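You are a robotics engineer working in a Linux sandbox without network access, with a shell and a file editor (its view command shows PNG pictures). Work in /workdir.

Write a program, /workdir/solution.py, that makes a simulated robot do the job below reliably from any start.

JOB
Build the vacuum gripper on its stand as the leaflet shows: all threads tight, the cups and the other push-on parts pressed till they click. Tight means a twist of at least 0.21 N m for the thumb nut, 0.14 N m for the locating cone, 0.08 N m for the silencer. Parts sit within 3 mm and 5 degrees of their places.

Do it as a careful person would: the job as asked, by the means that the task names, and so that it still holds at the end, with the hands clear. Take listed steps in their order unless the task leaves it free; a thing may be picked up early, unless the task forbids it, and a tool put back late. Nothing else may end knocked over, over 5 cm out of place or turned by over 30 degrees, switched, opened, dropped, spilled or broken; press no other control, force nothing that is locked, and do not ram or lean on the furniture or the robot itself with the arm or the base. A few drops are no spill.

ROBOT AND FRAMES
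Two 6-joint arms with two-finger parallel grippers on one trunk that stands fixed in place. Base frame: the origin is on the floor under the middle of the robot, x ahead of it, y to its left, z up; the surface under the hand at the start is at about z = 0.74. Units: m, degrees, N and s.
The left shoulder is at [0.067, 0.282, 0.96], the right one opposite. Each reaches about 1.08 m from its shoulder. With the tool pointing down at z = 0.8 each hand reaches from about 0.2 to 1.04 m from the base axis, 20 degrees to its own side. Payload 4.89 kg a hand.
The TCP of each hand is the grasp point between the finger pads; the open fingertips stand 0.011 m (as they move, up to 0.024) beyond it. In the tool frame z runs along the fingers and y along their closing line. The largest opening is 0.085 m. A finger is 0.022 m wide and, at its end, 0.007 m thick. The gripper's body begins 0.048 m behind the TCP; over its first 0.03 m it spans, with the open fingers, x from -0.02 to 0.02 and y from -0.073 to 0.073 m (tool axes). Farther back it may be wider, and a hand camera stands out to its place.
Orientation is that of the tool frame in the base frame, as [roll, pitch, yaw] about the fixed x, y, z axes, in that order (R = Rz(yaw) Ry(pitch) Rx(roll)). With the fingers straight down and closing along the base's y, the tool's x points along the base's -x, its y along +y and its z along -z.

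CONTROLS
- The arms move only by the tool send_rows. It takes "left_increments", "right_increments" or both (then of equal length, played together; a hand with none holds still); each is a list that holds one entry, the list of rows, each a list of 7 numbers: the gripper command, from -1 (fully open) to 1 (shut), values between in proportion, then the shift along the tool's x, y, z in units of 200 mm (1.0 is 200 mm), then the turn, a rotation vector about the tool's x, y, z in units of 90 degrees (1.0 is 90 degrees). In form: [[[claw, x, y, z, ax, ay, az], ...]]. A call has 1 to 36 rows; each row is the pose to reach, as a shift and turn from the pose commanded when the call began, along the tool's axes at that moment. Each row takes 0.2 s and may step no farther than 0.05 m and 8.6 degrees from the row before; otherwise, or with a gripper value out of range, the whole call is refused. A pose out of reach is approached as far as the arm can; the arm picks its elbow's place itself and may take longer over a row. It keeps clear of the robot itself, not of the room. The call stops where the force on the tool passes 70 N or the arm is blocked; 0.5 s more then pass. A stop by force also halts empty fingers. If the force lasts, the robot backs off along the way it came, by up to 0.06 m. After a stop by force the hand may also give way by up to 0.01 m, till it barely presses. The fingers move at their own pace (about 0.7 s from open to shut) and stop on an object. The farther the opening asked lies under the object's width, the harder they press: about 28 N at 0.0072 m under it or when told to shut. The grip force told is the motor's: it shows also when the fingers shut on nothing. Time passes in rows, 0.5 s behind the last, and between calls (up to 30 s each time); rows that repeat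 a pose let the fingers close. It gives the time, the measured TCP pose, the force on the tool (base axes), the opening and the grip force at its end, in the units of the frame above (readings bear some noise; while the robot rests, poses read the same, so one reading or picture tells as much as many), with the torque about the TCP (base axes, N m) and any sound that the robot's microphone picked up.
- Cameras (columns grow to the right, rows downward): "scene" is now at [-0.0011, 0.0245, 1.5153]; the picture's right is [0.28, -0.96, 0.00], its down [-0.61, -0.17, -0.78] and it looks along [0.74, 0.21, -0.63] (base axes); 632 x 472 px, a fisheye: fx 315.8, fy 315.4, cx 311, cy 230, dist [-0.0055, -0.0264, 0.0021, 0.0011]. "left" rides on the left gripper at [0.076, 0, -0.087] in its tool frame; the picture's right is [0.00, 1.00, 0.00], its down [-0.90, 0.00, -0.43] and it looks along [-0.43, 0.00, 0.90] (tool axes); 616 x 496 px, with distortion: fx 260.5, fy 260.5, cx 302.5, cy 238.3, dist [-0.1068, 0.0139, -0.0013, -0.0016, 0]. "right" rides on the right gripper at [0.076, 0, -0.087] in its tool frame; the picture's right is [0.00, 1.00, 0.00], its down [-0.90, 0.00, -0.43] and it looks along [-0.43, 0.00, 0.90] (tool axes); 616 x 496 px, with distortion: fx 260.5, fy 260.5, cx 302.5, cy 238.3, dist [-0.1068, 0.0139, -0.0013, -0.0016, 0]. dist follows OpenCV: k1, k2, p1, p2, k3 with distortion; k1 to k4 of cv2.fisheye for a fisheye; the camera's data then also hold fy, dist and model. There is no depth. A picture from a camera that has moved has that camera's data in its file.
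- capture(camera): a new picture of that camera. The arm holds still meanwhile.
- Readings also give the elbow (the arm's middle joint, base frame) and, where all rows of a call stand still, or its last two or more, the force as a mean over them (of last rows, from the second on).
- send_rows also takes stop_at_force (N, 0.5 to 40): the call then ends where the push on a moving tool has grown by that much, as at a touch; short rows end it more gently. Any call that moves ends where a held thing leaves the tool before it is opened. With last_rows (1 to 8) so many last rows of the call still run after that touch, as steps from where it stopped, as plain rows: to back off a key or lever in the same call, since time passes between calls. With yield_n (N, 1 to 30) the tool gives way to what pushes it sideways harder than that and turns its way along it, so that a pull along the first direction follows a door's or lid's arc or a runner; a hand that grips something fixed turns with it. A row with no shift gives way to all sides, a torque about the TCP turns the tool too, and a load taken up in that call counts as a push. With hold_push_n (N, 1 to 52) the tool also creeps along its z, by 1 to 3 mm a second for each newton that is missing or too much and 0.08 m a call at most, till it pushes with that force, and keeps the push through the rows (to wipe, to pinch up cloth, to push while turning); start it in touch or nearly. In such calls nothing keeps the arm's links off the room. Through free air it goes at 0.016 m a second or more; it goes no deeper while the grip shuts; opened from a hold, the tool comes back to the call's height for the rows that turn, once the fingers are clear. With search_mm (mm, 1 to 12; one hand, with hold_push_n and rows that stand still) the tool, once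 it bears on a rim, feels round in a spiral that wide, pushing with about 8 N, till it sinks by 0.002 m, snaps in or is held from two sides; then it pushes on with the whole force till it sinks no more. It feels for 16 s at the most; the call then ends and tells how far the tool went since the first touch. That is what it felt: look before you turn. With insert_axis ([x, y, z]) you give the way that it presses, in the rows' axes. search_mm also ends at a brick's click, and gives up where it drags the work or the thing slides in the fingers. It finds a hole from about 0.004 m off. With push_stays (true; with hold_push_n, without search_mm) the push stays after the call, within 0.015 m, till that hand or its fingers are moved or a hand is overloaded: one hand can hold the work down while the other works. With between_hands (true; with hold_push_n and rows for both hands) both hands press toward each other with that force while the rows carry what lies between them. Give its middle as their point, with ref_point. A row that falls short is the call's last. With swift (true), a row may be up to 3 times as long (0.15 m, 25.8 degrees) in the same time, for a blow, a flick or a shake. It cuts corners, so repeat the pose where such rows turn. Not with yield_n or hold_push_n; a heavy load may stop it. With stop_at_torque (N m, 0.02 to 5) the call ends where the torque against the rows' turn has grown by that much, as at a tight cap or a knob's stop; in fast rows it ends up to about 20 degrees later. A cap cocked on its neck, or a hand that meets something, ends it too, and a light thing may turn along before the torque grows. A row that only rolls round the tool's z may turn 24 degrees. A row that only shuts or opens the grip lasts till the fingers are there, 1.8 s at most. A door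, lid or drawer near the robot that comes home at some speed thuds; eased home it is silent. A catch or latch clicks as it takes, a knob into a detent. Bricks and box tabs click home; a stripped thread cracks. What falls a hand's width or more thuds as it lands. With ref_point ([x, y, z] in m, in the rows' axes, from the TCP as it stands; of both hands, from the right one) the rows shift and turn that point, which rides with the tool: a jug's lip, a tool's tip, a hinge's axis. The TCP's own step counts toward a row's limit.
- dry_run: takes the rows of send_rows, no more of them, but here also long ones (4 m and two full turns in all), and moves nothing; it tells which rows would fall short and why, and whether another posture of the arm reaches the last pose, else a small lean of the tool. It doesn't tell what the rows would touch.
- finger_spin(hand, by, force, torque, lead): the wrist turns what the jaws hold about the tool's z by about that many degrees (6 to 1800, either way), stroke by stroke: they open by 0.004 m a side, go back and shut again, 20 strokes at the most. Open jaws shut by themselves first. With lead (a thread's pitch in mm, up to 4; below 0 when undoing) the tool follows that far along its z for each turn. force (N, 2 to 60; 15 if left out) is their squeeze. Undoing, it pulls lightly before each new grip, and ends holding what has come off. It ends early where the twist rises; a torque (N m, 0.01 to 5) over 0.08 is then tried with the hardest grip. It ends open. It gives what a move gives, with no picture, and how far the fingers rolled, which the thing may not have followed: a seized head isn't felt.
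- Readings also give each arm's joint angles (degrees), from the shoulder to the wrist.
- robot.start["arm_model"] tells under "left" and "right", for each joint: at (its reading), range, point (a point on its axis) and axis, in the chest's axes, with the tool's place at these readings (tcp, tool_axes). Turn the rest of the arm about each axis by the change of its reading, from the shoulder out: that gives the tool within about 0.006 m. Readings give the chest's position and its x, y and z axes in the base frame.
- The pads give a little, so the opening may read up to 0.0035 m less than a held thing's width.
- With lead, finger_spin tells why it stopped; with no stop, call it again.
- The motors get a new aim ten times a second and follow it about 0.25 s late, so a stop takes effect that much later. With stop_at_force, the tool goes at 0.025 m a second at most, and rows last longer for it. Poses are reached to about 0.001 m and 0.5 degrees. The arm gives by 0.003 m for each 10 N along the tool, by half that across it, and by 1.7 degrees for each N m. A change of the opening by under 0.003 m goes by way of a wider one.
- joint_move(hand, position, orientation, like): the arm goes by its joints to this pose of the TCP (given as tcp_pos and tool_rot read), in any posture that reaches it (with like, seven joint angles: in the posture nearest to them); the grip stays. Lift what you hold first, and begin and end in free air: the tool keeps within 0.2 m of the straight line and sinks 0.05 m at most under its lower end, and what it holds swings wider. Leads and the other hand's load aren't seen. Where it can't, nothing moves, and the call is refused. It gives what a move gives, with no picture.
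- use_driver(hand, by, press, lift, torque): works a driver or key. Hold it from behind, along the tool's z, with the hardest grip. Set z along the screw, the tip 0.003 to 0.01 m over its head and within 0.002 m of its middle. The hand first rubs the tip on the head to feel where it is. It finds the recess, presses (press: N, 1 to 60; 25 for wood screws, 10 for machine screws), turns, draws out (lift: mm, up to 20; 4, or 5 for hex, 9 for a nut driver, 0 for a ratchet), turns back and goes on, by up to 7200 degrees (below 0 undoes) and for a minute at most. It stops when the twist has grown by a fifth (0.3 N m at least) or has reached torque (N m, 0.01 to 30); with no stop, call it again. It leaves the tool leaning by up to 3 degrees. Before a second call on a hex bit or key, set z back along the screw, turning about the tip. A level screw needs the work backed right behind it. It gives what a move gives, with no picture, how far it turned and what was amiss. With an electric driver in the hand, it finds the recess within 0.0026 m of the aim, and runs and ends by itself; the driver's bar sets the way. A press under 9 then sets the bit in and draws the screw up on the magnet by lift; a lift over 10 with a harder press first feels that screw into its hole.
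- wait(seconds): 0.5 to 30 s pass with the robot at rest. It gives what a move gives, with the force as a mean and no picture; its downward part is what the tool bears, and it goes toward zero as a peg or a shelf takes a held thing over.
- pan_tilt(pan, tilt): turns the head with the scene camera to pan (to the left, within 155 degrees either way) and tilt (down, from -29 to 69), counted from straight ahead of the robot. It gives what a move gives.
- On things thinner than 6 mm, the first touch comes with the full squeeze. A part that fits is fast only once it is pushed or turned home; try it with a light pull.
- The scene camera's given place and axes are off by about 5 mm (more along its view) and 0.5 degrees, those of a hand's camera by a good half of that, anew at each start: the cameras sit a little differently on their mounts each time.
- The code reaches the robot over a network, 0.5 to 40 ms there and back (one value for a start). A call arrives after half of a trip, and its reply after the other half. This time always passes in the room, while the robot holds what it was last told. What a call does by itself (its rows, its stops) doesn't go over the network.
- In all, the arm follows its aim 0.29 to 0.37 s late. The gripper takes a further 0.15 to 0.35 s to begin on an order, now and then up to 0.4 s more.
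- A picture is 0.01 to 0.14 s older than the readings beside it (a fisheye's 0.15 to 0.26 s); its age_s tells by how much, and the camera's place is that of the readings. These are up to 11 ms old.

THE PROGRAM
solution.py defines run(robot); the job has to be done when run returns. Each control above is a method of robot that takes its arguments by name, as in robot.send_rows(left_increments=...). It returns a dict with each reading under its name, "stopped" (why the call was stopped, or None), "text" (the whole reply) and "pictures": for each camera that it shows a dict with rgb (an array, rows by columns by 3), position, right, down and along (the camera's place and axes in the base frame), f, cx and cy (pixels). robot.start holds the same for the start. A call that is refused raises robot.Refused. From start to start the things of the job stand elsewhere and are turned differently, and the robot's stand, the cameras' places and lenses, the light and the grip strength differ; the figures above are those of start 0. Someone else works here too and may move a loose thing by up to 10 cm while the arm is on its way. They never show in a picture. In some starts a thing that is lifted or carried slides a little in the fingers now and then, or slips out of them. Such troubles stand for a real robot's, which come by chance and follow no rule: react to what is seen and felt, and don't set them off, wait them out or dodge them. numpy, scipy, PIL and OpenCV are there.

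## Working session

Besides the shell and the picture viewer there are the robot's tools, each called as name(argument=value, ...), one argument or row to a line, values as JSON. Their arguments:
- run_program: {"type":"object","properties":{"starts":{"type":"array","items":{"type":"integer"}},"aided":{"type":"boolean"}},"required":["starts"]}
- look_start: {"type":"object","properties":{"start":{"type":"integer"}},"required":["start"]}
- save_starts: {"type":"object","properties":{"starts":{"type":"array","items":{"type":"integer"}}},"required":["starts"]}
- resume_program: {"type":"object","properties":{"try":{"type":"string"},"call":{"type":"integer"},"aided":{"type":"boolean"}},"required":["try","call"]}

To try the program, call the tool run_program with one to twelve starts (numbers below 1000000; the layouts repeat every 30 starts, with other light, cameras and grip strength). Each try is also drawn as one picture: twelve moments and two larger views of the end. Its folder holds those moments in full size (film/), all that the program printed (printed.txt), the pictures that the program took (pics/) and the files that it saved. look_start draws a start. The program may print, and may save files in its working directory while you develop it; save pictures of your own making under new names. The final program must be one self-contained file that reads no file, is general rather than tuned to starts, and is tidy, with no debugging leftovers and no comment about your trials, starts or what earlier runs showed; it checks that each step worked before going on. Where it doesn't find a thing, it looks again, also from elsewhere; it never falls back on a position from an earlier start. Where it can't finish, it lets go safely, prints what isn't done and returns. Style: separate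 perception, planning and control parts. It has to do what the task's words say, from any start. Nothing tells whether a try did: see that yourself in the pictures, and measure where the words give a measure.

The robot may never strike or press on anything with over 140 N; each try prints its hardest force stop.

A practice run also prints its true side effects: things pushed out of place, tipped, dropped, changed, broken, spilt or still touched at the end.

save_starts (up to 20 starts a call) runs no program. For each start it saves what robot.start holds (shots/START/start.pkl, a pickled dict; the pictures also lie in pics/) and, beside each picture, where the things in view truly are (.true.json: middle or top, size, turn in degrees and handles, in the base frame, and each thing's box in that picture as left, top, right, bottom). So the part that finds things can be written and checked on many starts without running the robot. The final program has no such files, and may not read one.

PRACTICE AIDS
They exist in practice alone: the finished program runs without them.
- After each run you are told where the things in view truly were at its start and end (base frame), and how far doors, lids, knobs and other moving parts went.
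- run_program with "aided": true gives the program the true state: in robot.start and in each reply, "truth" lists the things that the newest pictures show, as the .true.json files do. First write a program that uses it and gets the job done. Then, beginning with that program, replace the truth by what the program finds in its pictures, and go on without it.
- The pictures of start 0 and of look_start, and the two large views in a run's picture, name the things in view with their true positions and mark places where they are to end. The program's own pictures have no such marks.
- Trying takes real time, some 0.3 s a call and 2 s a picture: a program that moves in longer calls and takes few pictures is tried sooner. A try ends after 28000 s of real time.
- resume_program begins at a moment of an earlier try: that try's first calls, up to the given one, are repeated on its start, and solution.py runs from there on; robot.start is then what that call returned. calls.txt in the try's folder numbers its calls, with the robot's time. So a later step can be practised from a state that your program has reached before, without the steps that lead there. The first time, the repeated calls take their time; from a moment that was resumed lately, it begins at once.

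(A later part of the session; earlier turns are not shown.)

```bash
cd /workdir; ls; ls p src runs | head -100
```

```text
build.py
dev.py
dims.pkl
fitdims.py
learn.py
lib_.py
o1.txt
o2.txt
old
p
paints.txt
pics
runs
shots
show.py
showsurvey.py
solution.py
src
start0
t1.py
t2.py
t3.py
t4.py
t5.py
t9.py
v
p:
a_geometry.py
b_kit.py
c_perception.py
d_planning.py

runs:
003_start1
004_start0
005_start26
006_start0
007_start0
008_start0
009_start0
010_start0
011_start0
012_start0
013_start0
013_start1
014_start0
015_start0
016_start0
016_start1
016_start2
016_start3
017_start0
017_start1
017_start10
017_start11
017_start2
017_start3
017_start4
017_start5
017_start6
017_start7
017_start8
017_start9
018_start1
019_start32
019_start33
019_start35
019_start37
019_start40
019_start43
019_start46
019_start49
019_start52
019_start57

src:
base0.py
collect.py
exp1.py
exp2.py
```

```bash
cd /workdir; cat p/a_geometry.py p/b_kit.py
```

```text
"""Builds the vacuum gripper on its stand, step by step as the leaflet shows.

Parts of this file: geometry, the kit, perception, planning, control, the job.
Lengths are in metres (the kit's drawings in millimetres), angles in degrees.
"""
import functools
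import itertools
import math
from dataclasses import dataclass, field

import cv2
import numpy as np
from scipy import ndimage
from scipy.spatial.transform import Rotation

# ======================================================================================
# Geometry
# ======================================================================================

MM = 0.001
TABLE = 0.74
UP = np.array([0.0, 0.0, 1.0])


def frame(place=(0, 0, 0), turn=(0, 0, 0)):
    """A 4 x 4 pose from a place and a rotation vector."""
    pose = np.eye(4)
    pose[:3, :3] = cv2.Rodrigues(np.radians(np.array(turn, float)))[0]
    pose[:3, 3] = place
    return pose


def inverse(pose):
    return np.linalg.inv(pose)


def apply(pose, points):
    return np.asarray(points) @ pose[:3, :3].T + pose[:3, 3]


def apply_each(poses, points):
    return points @ poses[:, :3, :3].transpose(0, 2, 1) + poses[:, None, :3, 3]


def shifted(pose, by):
    return frame(by) @ pose


def raised(pose, by):
    return shifted(pose, by * UP)


def turn_of(pose):
    """The rotation vector of a pose."""
    return Rotation.from_matrix(pose[:3, :3]).as_rotvec(degrees=True)


def wrap(angle):
    return (angle + 180) % 360 - 180


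def heading(vector):
    return math.degrees(math.atan2(vector[1], vector[0]))


def distance(a, b):
    """Level distance between two poses."""
    return math.hypot(a[0, 3] - b[0, 3], a[1, 3] - b[1, 3])


def tool_pose(place, yaw, pitch=0.0):
    """The tool with a level closing line. At yaw 0 the camera is on the robot's side;
    a positive pitch points the fingers away from the camera's side."""
    return frame(place, (0, 0, yaw)) @ frame(turn=(0, 180 - pitch, 0))


def yaw_pitch(tool):
    yaw = heading(tool[:3, 1]) - 90
    ahead = tool[0, 2] * math.cos(math.radians(yaw)) + tool[1, 2] * math.sin(math.radians(yaw))
    return wrap(yaw), math.degrees(math.atan2(ahead, -tool[2, 2]))


def fingertip(gap):
    """How far the fingertips stand beyond the TCP at this opening."""
    return math.sqrt(0.0571 ** 2 - (gap / 2 - 0.0054) ** 2) - 0.0324


class Arm:
    """Closed-form reach of one arm, from the model that the robot gives. It takes one pose or a stack of them."""

    ROLL_LIMIT = 171

    def __init__(self, start, side):
        model = start["arm_model"][side]
        points = np.array(model["point"]) + start["chest position"]
        across, along = np.array(model["axis"][1]), np.array(model["axis"][6])
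        tcp = np.array(model["tcp"]) + start["chest position"]
        self.base = points[0]
        self.outward = np.sign(self.base[1])
        self.offset = float((points[6] - points[0]) @ across)
        self.upper = float(np.linalg.norm(np.cross(points[3] - points[1], across)))
        self.fore = float(np.linalg.norm(np.cross(points[4] - points[3], across)))
        self.wrist = float(np.linalg.norm(np.cross(points[6] - points[5], along)))
        self.hand = abs(float((tcp - points[5]) @ along))

    def _wrist(self, tool):
        """The normal of the arm's plane, the wrist's centre, and the way of the link that leads to it."""
        centre = tool[..., :3, 3] - self.hand * tool[..., :3, 2]
        x, y = centre[..., 0] - self.base[0], centre[..., 1] - self.base[1]
        azimuth = np.arctan2(y, x) - np.arcsin(np.clip(self.offset / np.hypot(x, y), -1, 1))
        normal = np.stack([-np.sin(azimuth), np.cos(azimuth), 0 * azimuth], axis=-1)
        link = np.cross(tool[..., :3, 2], normal)
        return normal, centre, link / np.linalg.norm(link, axis=-1, keepdims=True)

    def azimuth(self, tool):
        return heading(self._wrist(tool)[0]) - 90

    def slack(self, tool):
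        """By how much the arm could stretch farther."""
        normal, centre, link = self._wrist(tool)
        return self.upper + self.fore - np.linalg.norm(centre - self.wrist * link - self.offset * normal - self.base, axis=-1)

    def roll(self, tool):
        """The last joint's angle, counted like a yaw."""
        link = self._wrist(tool)[2]
        return np.degrees(np.arctan2(-(link * tool[..., :3, 1]).sum(-1), -(link * tool[..., :3, 0]).sum(-1)))

    def drawn_in(self, tool, slack=0.003):
        """The pose, moved toward the arm's base as far as needed to reach it."""
        for _ in range(6):
            lack = slack - self.slack(tool)
            if lack <= 1e-4:
                break
            inward = (self.base - tool[:3, 3]) * (1, 1, 0)
            tool = shifted(tool, inward * lack / np.linalg.norm(inward))
        return tool

    def underside(self, tool):
        """Points under the wrist's three housings and the end of the forearm."""
        normal, centre, link = self._wrist(tool)
        bend = centre - self.wrist * link
        corners = [bend - (self.offset + 0.02) * normal, bend, bend - 0.02 * link, centre, centre + 0.07 * tool[..., :3, 2]]
        spine = np.concatenate([np.linspace(a, b, 4, axis=-2) for a, b in zip(corners, corners[1:])], axis=-2)
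        rim = [(0.048 * math.cos(angle), 0.048 * math.sin(angle), -0.04) for angle in np.radians(range(0, 360, 45))]
        return np.concatenate([spine + offset for offset in [(0, 0, -0.058), *rim]], axis=-2)

    def between(self, start, goal, step=0.045):
        """Poses from start to goal, which turn the way that the last joint allows."""
        ends = []
        for pose in (start, goal):
            (yaw, pitch), azimuth = yaw_pitch(pose), self.azimuth(pose)
            ends.append(np.array([*pose[:3, 3], azimuth + self.roll(pose) + wrap(yaw - azimuth - self.roll(pose)), pitch]))
        change = ends[1] - ends[0]
        count = max(1, math.ceil(np.linalg.norm(change[:3]) / step), math.ceil(math.hypot(*change[3:]) / 8))
        stops = [ends[0] + change * (i + 1) / count for i in range(count)]
        return [tool_pose(stop[:3], stop[3], stop[4]) for stop in stops]


# ======================================================================================
# The kit: what the things look like, and where the leaflet puts them
# ======================================================================================

class Box:
    """A block with its edges along the axes of its thing."""

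    def __init__(self, paint, xs, ys, zs):
        self.paint = paint
        self.low, self.high = np.sort([xs, ys, zs]).T * MM
        self.faces = np.prod(self.high - self.low) / (self.high - self.low)
        self.area = 2 * self.faces.sum()

    def skin(self, count, chance):
        """Random points on the surface, with their normals."""
        points = chance.uniform(self.low, self.high, (count, 3))
        normals = np.eye(3)[chance.choice(3, count, p=self.faces / self.faces.sum())] * chance.choice([-1, 1], (count, 1))
        return np.where(normals > 0, self.high, np.where(normals < 0, self.low, points)), normals

    def depth(self, eye, rays, grow=0.0):
        """After how many lengths of each ray it enters the solid; infinite for a miss."""
        enter, leave = 0.0, np.inf
        for axis in range(3):
            along = np.where(rays[..., axis] == 0, 1e-9, rays[..., axis])
            a, b = (self.low[axis] - grow - eye[..., axis]) / along, (self.high[axis] + grow - eye[..., axis]) / along
            enter, leave = np.maximum(enter, np.minimum(a, b)), np.minimum(leave, np.maximum(a, b))
        return np.where(enter < leave, enter, np.inf)

    def edges(self, eye):
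        """Rows of point, tangent and weight along the edges that face the eye."""
        rows = [np.zeros((0, 7))]
        for axis, first, second in itertools.product(range(3), (0, 1), (0, 1)):
            sides = ((axis + 1) % 3, first), ((axis + 2) % 3, second)
            facing = sum(eye[k] > self.high[k] if upper else eye[k] < self.low[k] for k, upper in sides)
            if facing:
                count = max(1, int((self.high - self.low)[axis] / 0.003))
                share = np.zeros((count, 3))
                share[:, axis] = (np.arange(count) + 0.5) / count
                for k, upper in sides:
                    share[:, k] = upper
                rows.append(np.c_[self.low + share * (self.high - self.low), np.tile(np.eye(3)[axis], (count, 1)),
                                  np.full(count, 1.0 if facing == 1 else 0.3)])
        return np.vstack(rows)


class Turned:
    """A solid of revolution about an upright axis, from its radii at rising heights."""

    def __init__(self, paint, profile, x=0.0, y=0.0):
        self.paint = paint
        self.axis = np.array([x, y, 0.0]) * MM
        self.profile = np.array([(0, profile[0][1]), *profile, (0, profile[-1][1])], float) * MM
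        radius = self.profile[:, 0].max()
        self.low = self.axis + (-radius, -radius, self.profile[0, 1])
        self.high = self.axis + (radius, radius, self.profile[-1, 1])
        self.steps = np.diff(self.profile, axis=0)
        self.area = np.pi * (self.profile[1:, 0] + self.profile[:-1, 0]) @ np.hypot(*self.steps.T)

    def _points(self, radius, height, angle):
        return self.axis + np.c_[radius * np.cos(angle), radius * np.sin(angle), height + 0 * angle]

    def skin(self, count, chance):
        share = np.linspace(0, 1, 40, endpoint=False)[:, None, None]
        line = (self.profile[:-1] + share * self.steps).transpose(1, 0, 2).reshape(-1, 2)
        swept = np.cumsum(line[:, 0] * np.repeat(np.hypot(*self.steps.T), 40))
        picks = np.searchsorted(swept, (np.arange(count) + chance.random()) / max(count, 1) * swept[-1])
        (radius, height), band = line[picks].T, picks // 40
        angle = 2.39996 * np.arange(count)
        outward, rise = (self.steps[band] / np.hypot(*self.steps[band].T)[:, None]).T
        return self._points(radius, height, angle), np.c_[rise * np.cos(angle), rise * np.sin(angle), -outward]

    def depth(self, eye, rays, grow=0.0):
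        x, y, z = np.moveaxis(eye - self.axis, -1, 0)
        dx, dy, dz = np.moveaxis(rays, -1, 0)
        dz = np.where(dz == 0, 1e-9, dz)
        nearest = np.inf
        for (radius, foot), (outward, rise) in zip(self.profile, self.steps):
            if rise > 0:
                a, b = (foot - grow - z) / dz, (foot + rise + grow - z) / dz
                enter, leave = np.maximum(np.minimum(a, b), 0), np.maximum(a, b)
                slope = outward / (rise + 2 * max(grow, 0))
                wide, widening = radius + grow + slope * (z - foot + max(grow, 0)), slope * dz
                square, linear = dx * dx + dy * dy - widening ** 2, x * dx + y * dy - wide * widening
                constant = x * x + y * y - wide ** 2
                with np.errstate(all="ignore"):
                    side = constant / (np.sqrt(linear ** 2 - square * constant) - linear)
                hit = np.where((square * enter + 2 * linear) * enter + constant < 0, enter, side)
                nearest = np.minimum(nearest, np.where((hit >= enter) & (hit < leave), hit, np.inf))
        return nearest

    def edges(self, eye):
        x, y, z = eye - self.axis
        away, toward = math.hypot(x, y) + 1e-9, math.atan2(y, x)
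        rows = [np.zeros((0, 7))]
        for index, (radius, height) in enumerate(self.profile[1:-1], 1):
            angle = np.linspace(0, 2 * np.pi, max(12, int(radius * 4000)), endpoint=False)
            below, above = (rise * (away * np.cos(angle - toward) - radius) > outward * (z - height)
                            for outward, rise in self.steps[index - 1:index + 1])
            angle = angle[below != above]
            rows.append(np.c_[self._points(radius, height, angle), -np.sin(angle), np.cos(angle), 0 * angle, 1 + 0 * angle])
            outward, rise = self.steps[index]
            cosine = (radius + outward * (z - height) / rise) / away if rise > 0 else 1
            share = np.arange(0.0007, rise, 0.0015) / max(rise, 1e-9)
            for side in (-1, 1) if abs(cosine) < 1 else ():
                angle = toward + side * math.acos(cosine) + 0 * share
                rows.append(np.c_[self._points(radius + share * outward, height + share * rise, angle),
                                  outward * np.cos(angle), outward * np.sin(angle), rise + 0 * angle, 1 + 0 * angle])
        return np.vstack(rows)


def stud(paint, x, y, radius, foot, top):
    return Turned(paint, [(radius, foot), (radius, top - 0.7), (radius - 0.7, top)], x, y)


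def hole(x, y, radius, level):
    return Turned("dark", [(radius, level), (radius, level + 0.05)], x, y)


class Kind:
    """A shape that stands on z = 0. The pads take it across its y, `width` apart, with the fingertips
    `grip` over its foot. `keys` are the solids that tell its two ends apart."""

    def __init__(self, name, solids, keys=(), width=0.0, grip=0.0, lean=0.0):
        self.name, self.solids, self.keys = name, [*solids, *keys], list(keys)
        self.width, self.grip, self.lean = width * MM, grip * MM, lean
        self.round = isinstance(solids[0], Turned)
        self.low = np.min([solid.low for solid in self.solids], axis=0)
        self.high = np.max([solid.high for solid in self.solids], axis=0)
        self.middle = (self.low + self.high) / 2
        self.radius = float(np.linalg.norm(self.high - self.middle))
        self.hull = self.skin(600)[0]
        self.samples = self.skin(round(50 + 1800 * self.radius))

    def skin(self, count):
        """Points on the outside, their normals and their paints."""
        chance, area = np.random.default_rng(0), sum(solid.area for solid in self.solids)
        pieces = []
        for solid in self.solids:
            points, normals = solid.skin(round(count * solid.area / area), chance)
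            free = self.depth(points + 0.00002 * normals, normals) > 0
            pieces.append((points[free], normals[free], np.full(free.sum(), list(PAINTS).index(solid.paint))))
        return [np.concatenate(column) for column in zip(*pieces)]

    def depth(self, eye, rays, grow=0.0):
        return functools.reduce(np.minimum, (solid.depth(eye, rays, grow) for solid in self.solids))

    def resting(self, tilt=0.0):
        """Its pose with its middle over the origin, tilted about its y and lying on z = 0."""
        if self.lean:
            return frame(turn=(0, self.lean, 0))
        pose = frame(turn=(0, tilt, 0)) @ frame(-self.middle)
        return raised(pose, -apply(pose, self.hull)[:, 2].min())


@dataclass(eq=False)
class Thing:
    kind: Kind
    pose: np.ndarray

    @property
    def middle(self):
        return apply(self.pose, self.kind.middle)

    @property
    def tilt(self):
        return math.degrees(math.acos(np.clip(self.pose[2, 2], -1, 1)))

    def depth(self, eye, rays, grow=0.0):
        return self.kind.depth(apply(inverse(self.pose), eye), rays @ self.pose[:3, :3], grow)


#PAINTS#

STAND = Kind("stand", [
    Box("dark", (-59.9, 59.9), (-65.9, 65.9), (33.3, 43.8)), Box("teal", (-68.8, 68.8), (-66.7, 66.7), (0, 4.6)),
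    Turned("dark", [(35, 4.6), (35, 33.3)]),
], keys=[stud("steel", -30, -35, 5, 43.8, 59), stud("steel", 30, 35, 3.5, 43.8, 59)])
LEAFLET = Kind("leaflet", [Box("paper", (0, 2), (-216, 216), (0, 303))], lean=28)
PROP = Kind("leaflet's prop", [Box("paper", (2, 170), (-216, 216), (0, 200))])
BEAM = Kind("beam", [
    Box("orange", (-45, 45), (-65, 65), (0, 5.6)), Box("bar", (-160.4, 160.4), (-17.5, 17.5), (5.6, 25.3)),
    *[stud("steel", 88 * side, 0, 3.9, 25.3, 51.1) for side in (-1, 1)],
    *[stud("steel", 144 * side, 0, 3.7, 25.3, 34.9) for side in (-1, 1)],
    *[Box("dark", (x + 14 * side, x + 18.9 * side), (-17.5, 17.5), (25.3, 33.6)) for x in (-88, 88) for side in (-1, 1)],
], keys=[
    hole(-30, -35, 5.5, 5.6), hole(30, 35, 4, 5.6), stud("brass", -18, 50, 4.9, 5.6, 16.6), stud("steel", 18, -50, 3.9, 5.6, 16.6),
    stud("steel", -25, 0, 2.9, 25.3, 35.3), stud("steel", 25, 0, 4.8, 25.3, 35.3),
], width=36, grip=10)
CROSS_ARM = Kind("cross arm", [
    Box("blue", (-107.8, 107.8), (-12.9, 12.9), (0, 13.3)), hole(0, 0, 4.7, 13.3),
    *[Turned("steel", [(5.4, 18), (5.4, 42.7)], 92 * side) for side in (-1, 1)],
    *[stud("brass", 92 * side, 0, 3.1, 42.7, 51.6) for side in (-1, 1)],
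    *[Turned("brass", [(9, 13.3), (9, 18)], 92 * side) for side in (-1, 1)],
], width=26, grip=4)
EJECTOR = Kind("ejector", [Box("red", (-39.6, 39.6), (-14.6, 14.6), (0, 26.7))],
               keys=[stud("brass", -25, 0, 2.9, 26.7, 36.7), stud("steel", 25, 0, 4.7, 26.7, 36.7)], width=30, grip=7)
NUT = Kind("thumb nut", [Turned("brass", [(9.1, 0), (9.1, 2.9), (13, 2.9), (13, 19.2)]), hole(0, 0, 4, 19.2)], width=27.5, grip=4)
SILENCER = Kind("silencer", [Turned("grey", [(10.3, 0), (10.3, 30.7), (8, 39.3)])], width=20.7, grip=10)
FILTER = Kind("filter", [Turned("green", [(12.8, 0), (12.8, 28.7), (9, 33)])], width=26, grip=7)
PLUG = Kind("plug", [Turned("brass", [(10.2, 0), (10.2, 29.2), (6.5, 32.2), (6.5, 36.9), (7.6, 38.9), (7.6, 41.9), (5.6, 44.9)])],
            width=20.7, grip=12)
SENSOR = Kind("sensor", [Turned("yellow", [(8.9, 0), (8.9, 53), (6.9, 55)]), hole(0, 0, 6, 55)], width=17.7, grip=20)
CONE = Kind("cone", [Turned("white", [(11.9, 0), (11.9, 49.7), (3.9, 69.6)])], width=24, grip=24)
SPRING = Kind("spring", [Turned("coil", [(8, 0), (8, 23)])], width=17.2, grip=5)
CUP = Kind("cup", [Turned("dark", [(11.1, 0), (11.1, 5.6), (17.3, 15.2), (10.8, 24.6), (19.5, 28.5), (19.5, 29.5)])], width=35.5, grip=7)


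def gripper(gap):
    """The hand's outline at this opening, in the tool's frame: the fingers first."""
    half, tip = gap / MM / 2, fingertip(gap) / MM
    pieces = [((-11, 11), (half, half + 7), (tip - 38, tip)), ((-11, 11), (half, half + 13), (tip - 38, tip - 6)),
              ((-14, 14), (half, half + 32), (tip - 52, tip - 38)), ((-20, 20), (min(half, 30), 75), (-95, tip - 50))]
    fingers = [Box("dark", xs, np.multiply(ys, side), zs) for xs, ys, zs in pieces for side in (-1, 1)]
    return fingers + [Box("dark", (-20, 20), (-38, 38), (-97, -48)), Box("dark", (-38, 38), (-38, 38), (-160, -97)),
                      Box("dark", (-56, -30), (-17, 17), (-122, -82))]


CAMERA_HOUSING = [Box("dark", (62, 92), (-25, 25), (-110, -82)), Box("dark", (38, 62), (-20, 20), (-112, -90))]


@dataclass(eq=False)
class Step:
    """One part of the leaflet: it goes to `seat` on the part of the step `host`, over a pin that rises
    `entry` above the seat. The joint is "rest", "loose", "click" or "thread"."""
    name: str
    kind: Kind
    host: "Step"
    seat: np.ndarray
    joint: str
    entry: float
    torque: float = 0.0
    lead: float = 0.0


def leaflet_steps():
    def step(name, kind, host, place, joint, entry, turn=0, **thread):
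        steps.append(Step(name, kind, host, frame(np.array(place) * MM, (0, 0, turn)), joint, entry * MM, **thread))
        return steps[-1]

    steps, ends = [], {"left": -1, "right": 1}
    beam = step("beam", BEAM, None, (0, 0, 44.5), "rest", 15)
    arms = {end: step(f"{end} cross arm", CROSS_ARM, beam, (88 * sign, 0, 26), "loose", 26, 90) for end, sign in ends.items()}
    for end, sign in ends.items():
        step(f"{end} thumb nut", NUT, beam, (88 * sign, 0, 40), "thread", 12, torque=0.21, lead=1.25)
    ejector = step("ejector", EJECTOR, beam, (0, 0, 26), "click", 10)
    step("silencer", SILENCER, ejector, (-25, 0, 27.5), "thread", 10, torque=0.08, lead=1.0)
    step("filter", FILTER, ejector, (25, 0, 27.5), "click", 10)
    step("plug", PLUG, beam, (-18, 50, 6), "click", 11)
    step("sensor", SENSOR, beam, (18, -50, 6), "click", 10)
    for end, sign in ends.items():
        step(f"{end} cone", CONE, beam, (144 * sign, 0, 26), "thread", 10, torque=0.14, lead=1.25)
    for kind, height, joint, entry in ((SPRING, 20, "loose", 32), (CUP, 44, "click", 8.5)):
        for (end, arm), number in itertools.product(arms.items(), (1, 2)):
            step(f"{kind.name} {number} on the {end} cross arm", kind, arm, (92 * (-1) ** number, 0, height), joint, entry)
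    return steps


STEPS = leaflet_steps()


class Scene:
    """What is known to be where."""

    def __init__(self, bench, fixtures):
        self.bench, self.fixtures = bench, fixtures
        self.stand = None
        self.loose, self.built = [], {}

    @property
    def things(self):
        return [*self.fixtures, *([self.stand] if self.stand else []), *self.built.values(), *self.loose]

    def without(self, *things):
        return [thing for thing in self.things if thing not in things]

    def host(self, step):
        return self.built[step.host] if step.host else self.stand

    def seat(self, step):
        """Where a step's part belongs, also while its host is not yet in place."""
        if step.host and step.host not in self.built:
            return self.seat(step.host) @ step.seat
        return self.host(step).pose @ step.seat

    def carried_by(self, step):
        """A step's part and all that is built on it."""
        return [self.built[step], *(thing for other in self.built if other.host is step for thing in self.carried_by(other))]

    def to_come(self, before=None):
        """The parts that are still to be built, up to the last of a kind, at their seats."""
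        last = max(index for index, step in enumerate(STEPS) if before in (None, step.kind))
        return [Thing(step.kind, self.seat(step)) for step in STEPS[:last + (before is None)] if step not in self.built]

    def inland(self, points):
        """How far points lie inside the bench's edge."""
        return (self.bench.kind.high - abs(apply(inverse(self.bench.pose), points)))[..., :2].min(-1)
```

```bash
cd /workdir; cat p/c_perception.py
```

```text
# ======================================================================================
# Perception
# ======================================================================================

SHADE_AXES = np.arange(-1.8, 2.6, 0.05), np.arange(-2.6, 2.0, 0.05), np.arange(-2.8, 1.6, 0.15)


def shades(image):
    """Each pixel's redness, blueness and lightness, as logarithms and counted from the bench's."""
    red, green, blue = cv2.split(cv2.log(image.astype(np.float32) + 8))
    layers = red - green, blue - green, (red + green + blue) / 3
    bench = (abs(layers[0] + layers[1] + 0.34) < 0.18) & (layers[2] > 3.9)
    return [layer - (np.median(layer[bench][::7]) if bench.any() else 0) for layer in layers]


@functools.cache
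def likelihoods():
    """For each paint and shade, how much less likely that paint is than the likeliest, as a logarithm."""
    tables = []
    for mixture in PAINTS.values():
        density = 0.0
        for weight, *shape in mixture:
            bells = [np.exp(-0.5 * ((axis - mean) / spread) ** 2) / spread for axis, mean, spread in zip(SHADE_AXES, shape[:3], shape[3:])]
            density = density + weight * np.einsum("i,j,k->ijk", *bells)
        tables.append(np.log(density + 0.5).ravel().astype(np.float32))
    return np.maximum(tables - np.max(tables, axis=0), -6).astype(np.float16)


def in_sight(middles, radius):
    """Whether balls, given in a camera's frame, may show in its picture and are near enough to tell much."""
    return (np.linalg.norm(middles, axis=-1) < 0.45 + radius) & (abs(middles[..., :2]).max(-1) < 1.4 * middles[..., 2] + 2 * radius)


class Camera:
    """A hand's camera: its lens, and how it sits on the tool."""

    def __init__(self, picture, tool):
        self.shape = picture["rgb"].shape[:2]
        self.focal, self.centre = np.array([picture["f"], picture["fy"]]), np.array([picture["cx"], picture["cy"]]) - 0.5
        self.bend = np.array(picture["dist"], float)
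        pose = frame(picture["position"])
        pose[:3, :3] = Rotation.from_matrix(np.array([picture["right"], picture["down"], picture["along"]]).T).as_matrix()
        self.mount = inverse(tool) @ pose
        matrix = np.array([[self.focal[0], 0, self.centre[0]], [0, self.focal[1], self.centre[1]], [0, 0, 1]])
        pixels = np.indices(self.shape, np.float32)[::-1].reshape(2, -1).T.reshape(-1, 1, 2).copy()
        flat = cv2.undistortPointsIter(pixels, matrix, self.bend, None, None, (cv2.TERM_CRITERIA_COUNT, 12, 0))
        self.rays = np.dstack([flat.reshape(*self.shape, 2), np.ones(self.shape, np.float32)])

    def project(self, points):
        """The pixels of points in the camera's frame."""
        k1, k2, p1, p2, k3 = map(float, self.bend)
        ahead = np.maximum(points[..., 2], 0.002)
        x, y = points[..., 0] / ahead, points[..., 1] / ahead
        square = x * x + y * y
        scale = 1 + square * (k1 + square * (k2 + square * k3)) + 2 * p1 * y + 2 * p2 * x
        return np.stack([(x * scale + p2 * square) * float(self.focal[0]) + float(self.centre[0]),
                         (y * scale + p1 * square) * float(self.focal[1]) + float(self.centre[1])], axis=-1)


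class View:
    """One picture from a hand, and how much of it the known things explain."""

    def __init__(self, camera, rgb, tool, gap):
        self.camera, self.tool = camera, tool
        self.image = cv2.GaussianBlur(rgb, (0, 0), 0.6)
        self.hand = Thing(Kind("hand", gripper(gap)), tool)
        self.shades = np.zeros(camera.shape, np.int32)
        for layer, axis in zip(shades(self.image), SHADE_AXES):
            self.shades = self.shades * len(axis) + np.clip(np.rint((layer - axis[0]) / (axis[1] - axis[0])), 0, len(axis) - 1).astype(np.int32)
        self.free = self.known = None

    @property
    def pose(self):
        return self.tool @ self.camera.mount

    def project(self, points):
        return self.camera.project(apply(inverse(self.pose), points))

    def cell(self, pixels, border=0):
        """Array indices of pixels, and which of them lie in the picture."""
        rows, columns = self.camera.shape
        u, v = pixels[..., 0], pixels[..., 1]
        inside = (u >= border) & (u <= columns - 1 - border) & (v >= border) & (v <= rows - 1 - border)
        return ((np.clip(v, 0, rows - 1) + 0.5).astype(np.int32), (np.clip(u, 0, columns - 1) + 0.5).astype(np.int32)), inside

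    def may_show(self, thing):
        return in_sight(apply(inverse(self.pose), thing.middle), thing.kind.radius)

    def likelihood(self, paint, where=slice(None)):
        return likelihoods()[list(PAINTS).index(paint)][self.shades[where]]

    def trace(self, thing, solid, grow):
        """The window of the picture in which a solid may show, and its depth there."""
        local = inverse(thing.pose) @ self.pose
        lattice = np.array(list(itertools.product(*np.linspace(solid.low - grow, solid.high + grow, 3).T)))
        pixels = self.camera.project(apply(inverse(local), lattice))
        first, last = (np.clip(corner, 0, self.camera.shape[::-1]).astype(int) for corner in (pixels.min(0) - 4, pixels.max(0) + 5))
        window = slice(first[1], last[1]), slice(first[0], last[0])
        return window, solid.depth(local[:3, 3].astype(np.float32), self.camera.rays[window] @ local[:3, :3].T.astype(np.float32), grow)

    def explain(self, bench, things):
        """Starts afresh: `free` is how far each ray over the bench runs unhindered, `known` how well its pixel is explained."""
        self.free, self.known = np.zeros(self.camera.shape, np.float16), np.maximum(self.likelihood("bench"), -4)
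        window, depth = self.trace(bench, bench.kind.solids[0], 0)
        self.free[window] = np.where(np.isfinite(depth), np.inf, 0)
        for thing in [self.hand, *things]:
            self.add(thing)

    def add(self, thing):
        for solid in thing.kind.solids:
            window, depth = self.trace(thing, solid, 0.012 if solid.paint == "paper" else 0.003)
            self.free[window] = np.minimum(self.free[window], depth * (1e-3 if solid.paint == "paper" else 1))
            self.known[window] = np.where(np.isfinite(depth), np.maximum(self.known[window], self.likelihood(solid.paint, window)), self.known[window])

    def strange_spots(self):
        """Where the bench should be bare, but something else shows."""
        strange = np.isinf(self.free) & (self.known < -3.5)
        _, _, sizes, centres = cv2.connectedComponentsWithStats(cv2.morphologyEx(strange.astype(np.uint8), cv2.MORPH_OPEN, np.ones((4, 4))))
        spots = []
        for size, (u, v) in zip(sizes[1:, cv2.CC_STAT_AREA], centres[1:].astype(int)):
            ray = self.pose[:3, :3] @ self.camera.rays[v, u]
            depth = (TABLE + 0.01 - self.pose[2, 3]) / ray[2]
            if size * (depth / self.camera.focal[0]) ** 2 > 0.00012:
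                spots.append(self.pose[:3, 3] + depth * ray)
        return spots


def find_bench(views):
    """The bench's top: the largest patch of its colour in the plane of the table."""
    cell, corner = 0.006, np.array([0.3, -1.1])
    grid = np.dstack([*(np.indices((230, 370)) * cell + corner[:, None, None]), np.full((230, 370), TABLE)])
    green = np.zeros(grid.shape[:2], np.uint8)
    for view in views:
        where, inside = view.cell(view.project(grid))
        green += inside & (view.likelihood("bench", where) > view.likelihood("grey", where) + 4)
    labels, _ = ndimage.label(ndimage.binary_opening(green > 0, iterations=3))
    patch = np.argwhere(labels == np.bincount(labels.ravel())[1:].argmax() + 1)
    middle, sides, turn = cv2.minAreaRect((patch * cell + corner).astype(np.float32))
    xs, ys = (np.array([-1, 1]) * (side / 2 - 0.018) / MM for side in sides)
    return Thing(Kind("bench", [Box("bench", xs, ys, (-1, 0))]), frame((*middle, TABLE), (0, 0, turn)))


def evidence(views, kind, poses):
    """For each pose: how much better the pictures are explained with such a thing, from 1 (wholly) down."""
    points, normals, paints = kind.samples
    total, seen = np.zeros((2, len(poses)))
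    for view in views:
        local = (inverse(view.pose) @ poses).astype(np.float32)
        near = in_sight(local[:, :3, :3] @ kind.middle + local[:, :3, 3], kind.radius)
        local = local[near]
        turned = local[:, :3, :3].transpose(0, 2, 1)
        places = (points + MM * normals).astype(np.float32) @ turned + local[:, None, :3, 3]
        where, inside = view.cell(view.camera.project(places))
        facing = np.maximum(-np.einsum("hnk,hnk->hn", normals.astype(np.float32) @ turned, places), 0)
        facing *= (inside & (places[..., 2] < view.free[where])) / np.sqrt(np.einsum("hnk,hnk->hn", places, places))
        gain = likelihoods()[paints, view.shades[where]].astype(np.float32) - view.known[where]
        total[near] += (facing * gain).sum(1)
        seen[near] += facing.sum(1)
    return total / (seen + (3 if kind is LEAFLET else 0.1) * len(points)) / 4


def turned_about(poses, pivot, turns):
    """Poses, each turned about a point of its own by a rotation vector in the base's axes."""
    rotations = Rotation.from_rotvec(turns, degrees=True).as_matrix()
    result = poses.copy()
    result[:, :3, :3] = rotations @ poses[:, :3, :3]
    result[:, :3, 3] += (poses[:, :3, :3] - result[:, :3, :3]) @ pivot
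    return result


def guesses(views, kind, tilts, aloft, chance):
    """Poses that put a point of the thing on a pixel of its colour that nothing explains yet."""
    points, _, paints = kind.samples
    paint = kind.solids[0].paint
    points = points[paints == list(PAINTS).index(paint)]
    eyes, rays = [], []
    for view in views:
        open_to_view = view.free > 0 if aloft else np.isinf(view.free)
        found = view.camera.rays[::2, ::2][(open_to_view & (view.likelihood(paint) - view.known > 2))[::2, ::2]]
        rays.append(found @ view.pose[:3, :3].T)
        eyes.append(np.tile(view.pose[:3, 3], (len(found), 1)))
    eyes, rays = np.vstack(eyes), np.vstack(rays)
    count = (4000 if aloft else 1200) if len(rays) else 0
    picks = chance.integers(max(len(rays), 1), size=count)
    poses = np.array([kind.resting(tilt) for tilt in tilts])[chance.integers(len(tilts), size=count)]
    poses = turned_about(poses, kind.middle, chance.uniform(-1, 1, (count, 1)) * (30 if kind is LEAFLET else 180) * UP)
    poses[:, 2, 3] += TABLE + (chance.uniform(0, 0.1, count) if aloft else 0)
    marks = np.einsum("hij,hj->hi", poses[:, :3, :3], points[chance.integers(len(points), size=count)]) + poses[:, :3, 3]
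    poses[:, :3, 3] += eyes[picks] + rays[picks] * (marks[:, 2:] - eyes[picks, 2:]) / rays[picks, 2:] - marks
    return poses


def find(views, kind, tilts=(0,), aloft=False):
    """The pose that the pictures speak for most, and how clearly. With `aloft` it need not lie on the bench."""
    chance = np.random.default_rng(1)
    poses = guesses(views, kind, tilts, aloft, chance)
    if not len(poses):
        return None, 0.0
    merits = np.concatenate([evidence(views, kind, poses[first:first + 500]) for first in range(0, len(poses), 500)])
    return climb(views, kind, poses[np.argsort(-merits)[:10]], aloft)


def climb(views, kind, best, aloft=False):
    """Improves the poses by ever smaller random steps, and gives the best with its evidence."""
    chance = np.random.default_rng(2)
    for spread in (0.3, 0.2, 0.15, 0.1, 0.06, 0.04, 0.02, 0.01):
        shifts, turns = chance.normal(size=(2, len(best) * 40, 3)) * spread * chance.random((2, len(best) * 40, 1))
        shifts[::40] = turns[::40] = 0
        poses = turned_about(np.repeat(best, 40, axis=0), kind.middle, np.degrees(turns) * (aloft, aloft, 1))
        poses[:, :3, 3] += shifts * kind.radius * (1, 1, aloft)
        merits = evidence(views, kind, poses)
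        winners = merits.reshape(-1, 40).argmax(1) + 40 * np.arange(len(best))
        winners = winners[np.argsort(-merits[winners])][:max(2, len(best) - 3)]
        best = poses[winners]
    return best[0], float(merits[winners[0]])


def edge_offsets(image, pixels, normals, span):
    """How far along its normal the likeliest edge lies from each pixel, and how strong it is."""
    offsets = np.arange(-span - 1, span + 1.01, 0.5)
    lines = pixels[:, None] + offsets[:, None] * normals[:, None]
    profile = sum(cv2.remap(image, (lines + aside * normals[:, None, ::-1] * (1, -1)).astype(np.float32), None, cv2.INTER_CUBIC)
                  .astype(np.float32) for aside in (-0.8, 0, 0.8)) / 3
    slope = np.linalg.norm(profile[:, 2:] - profile[:, :-2], axis=2)
    before, here, after, offsets = slope[:, :-2], slope[:, 1:-1], slope[:, 2:], offsets[2:-2]
    merit = np.where((here >= before) & (here > after), here, 0) * np.exp(-0.5 * (offsets / (0.6 * span)) ** 2)
    peak = np.arange(len(pixels)), merit.argmax(1)
    between = 0.25 * (before - after)[peak] / np.minimum((before - 2 * here + after)[peak], -1e-6)
    return offsets[peak[1]] + between, here[peak] * (merit[peak] > 0)


def sightings(view, thing, scene, span, solids=None, focus=None):
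    """The thing's visible edge points, their normals in the picture, the offsets of the edges found, and weights."""
    eye = view.pose[:3, 3]
    rows = np.vstack([solid.edges(apply(inverse(thing.pose), eye)) for solid in solids or thing.kind.solids])
    points = apply(thing.pose, rows[:, :3])
    keep = view.cell(view.project(points), span + 3)[1] & (np.linalg.norm(points - eye, axis=1) < 0.4)
    if focus is not None:
        keep &= np.linalg.norm(points - focus, axis=1) < 0.09
    rows, points = rows[keep], points[keep]
    rays, keep = points - eye, np.ones(len(points), bool)
    squared = np.einsum("nk,nk->n", rays, rays)
    for other in [view.hand, *scene]:
        toward = other.middle - eye
        near = np.linalg.norm(np.clip(rays @ toward / squared, 0, 1)[:, None] * rays - toward, axis=1) < other.kind.radius + 0.002
        if near.any():
            keep[near] &= other.depth(eye, rays[near], 0.001 if other is view.hand else -0.0003) > 1
    rows, points = rows[keep], points[keep]
    if not len(points):
        return points, np.zeros((0, 2)), np.zeros(0), np.zeros(0)
    pixels, tangents = view.project(points), rows[:, 3:6] @ thing.pose[:3, :3].T
    normals = (view.project(points + 1e-4 * tangents / np.linalg.norm(tangents, axis=1)[:, None]) - pixels)[:, ::-1] * (1, -1)
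    normals /= np.linalg.norm(normals, axis=1)[:, None] + 1e-12
    offsets, strength = edge_offsets(view.image, pixels, normals, span)
    return points, normals, offsets, rows[:, 6] * np.minimum(strength / 25, 1) * (strength > 6)


@dataclass
class Body:
    """Things that move as one. `slack` is how far (mm) and by how many degrees it may be off,
    along and about the axes of `pivot`."""
    things: list
    slack: tuple
    pivot: np.ndarray = None
    focus: np.ndarray = None
    moved: np.ndarray = field(default_factory=lambda: np.zeros(6))
    support: float = 0.0


def refine(views, bodies, scene, spans=(6, 3, 2), cameras=()):
    """Moves the bodies, and tunes the given cameras, till the outlines lie on the pictures' edges."""
    camera_slack = (3, 3, 3, 0.5, 0.5, 0.5)
    slack = np.concatenate([*(body.slack for body in bodies), *(camera_slack for _ in cameras)]) + 1e-4
    moved = np.zeros(len(slack))
    for span in spans:
        blocks, pivots = [], [frame(body.things[0].middle) if body.pivot is None else body.pivot for body in bodies]
        for (index, body), view in itertools.product(enumerate(bodies), views):
            for thing in filter(view.may_show, body.things):
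                points, normals, offsets, weights = sightings(view, thing, scene, span, focus=body.focus)
                if len(points) < 4:
                    continue
                pixels = view.project(points)
                per_mm = np.stack([((view.project(points + 0.1 * MM * axis) - pixels) * normals).sum(1) * 10 for axis in np.eye(3)], 1)
                columns, slopes = list(range(6 * index, 6 * index + 6)), [twist_slopes(points, per_mm, pivots[index])]
                if view.camera in cameras:
                    first = 6 * (len(bodies) + cameras.index(view.camera))
                    columns += range(first, first + 6)
                    slopes.append(-twist_slopes(points, per_mm, view.pose))
                blocks.append((index, np.array(columns), np.hstack(slopes), offsets, weights))
        step, fitting = np.zeros(len(slack)), np.zeros((len(bodies), 2))
        for tolerance in (span, span / 2, span / 3, span / 4, span / 4, span / 4):
            matrix, vector, fitting = np.diag(slack ** -2.0), -moved / slack ** 2, 0 * fitting
            for index, columns, slopes, offsets, weights in blocks:
                misses = offsets - slopes @ step[columns]
                weighted = slopes.T * weights / (1 + (misses / tolerance) ** 2) ** 1.5
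                matrix[np.ix_(columns, columns)] += weighted @ slopes
                vector[columns] += weighted @ offsets
                fitting[index] += ((weights > 0) & (abs(misses) < 1)).sum(), len(weights)
            step = np.linalg.solve(matrix, vector)
        moved += step
        for index, (body, pivot) in enumerate(zip(bodies, pivots)):
            twist = step[6 * index:6 * index + 6]
            motion = pivot @ frame(twist[:3] * MM, twist[3:]) @ inverse(pivot)
            body.moved, body.support = moved[6 * index:6 * index + 6], fitting[index, 0] / (fitting[index, 1] + 10)
            for thing in body.things:
                thing.pose = motion @ thing.pose
        for camera, change in zip(cameras, step[6 * len(bodies):].reshape(-1, 6)):
            camera.mount = camera.mount @ frame(change[:3] * MM, change[3:])


def twist_slopes(points, per_mm, pivot):
    """Pixels per mm and per degree of a motion along and about the pivot's axes."""
    levers = np.cross((points - pivot[:3, 3]) / MM, per_mm) * math.radians(1)
    return np.hstack([per_mm @ pivot[:3, :3], levers @ pivot[:3, :3]])


def key_marks(views, thing, scene):
    """How well the pins, studs and holes that tell a thing's ends apart match the pictures."""
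    fitting = count = 0
    for view in views:
        _, _, offsets, weights = sightings(view, thing, scene, 3, thing.kind.keys)
        fitting, count = fitting + (weights * np.exp(-(offsets / 0.8) ** 2)).sum(), count + len(weights)
    return fitting / (count + 10)
```

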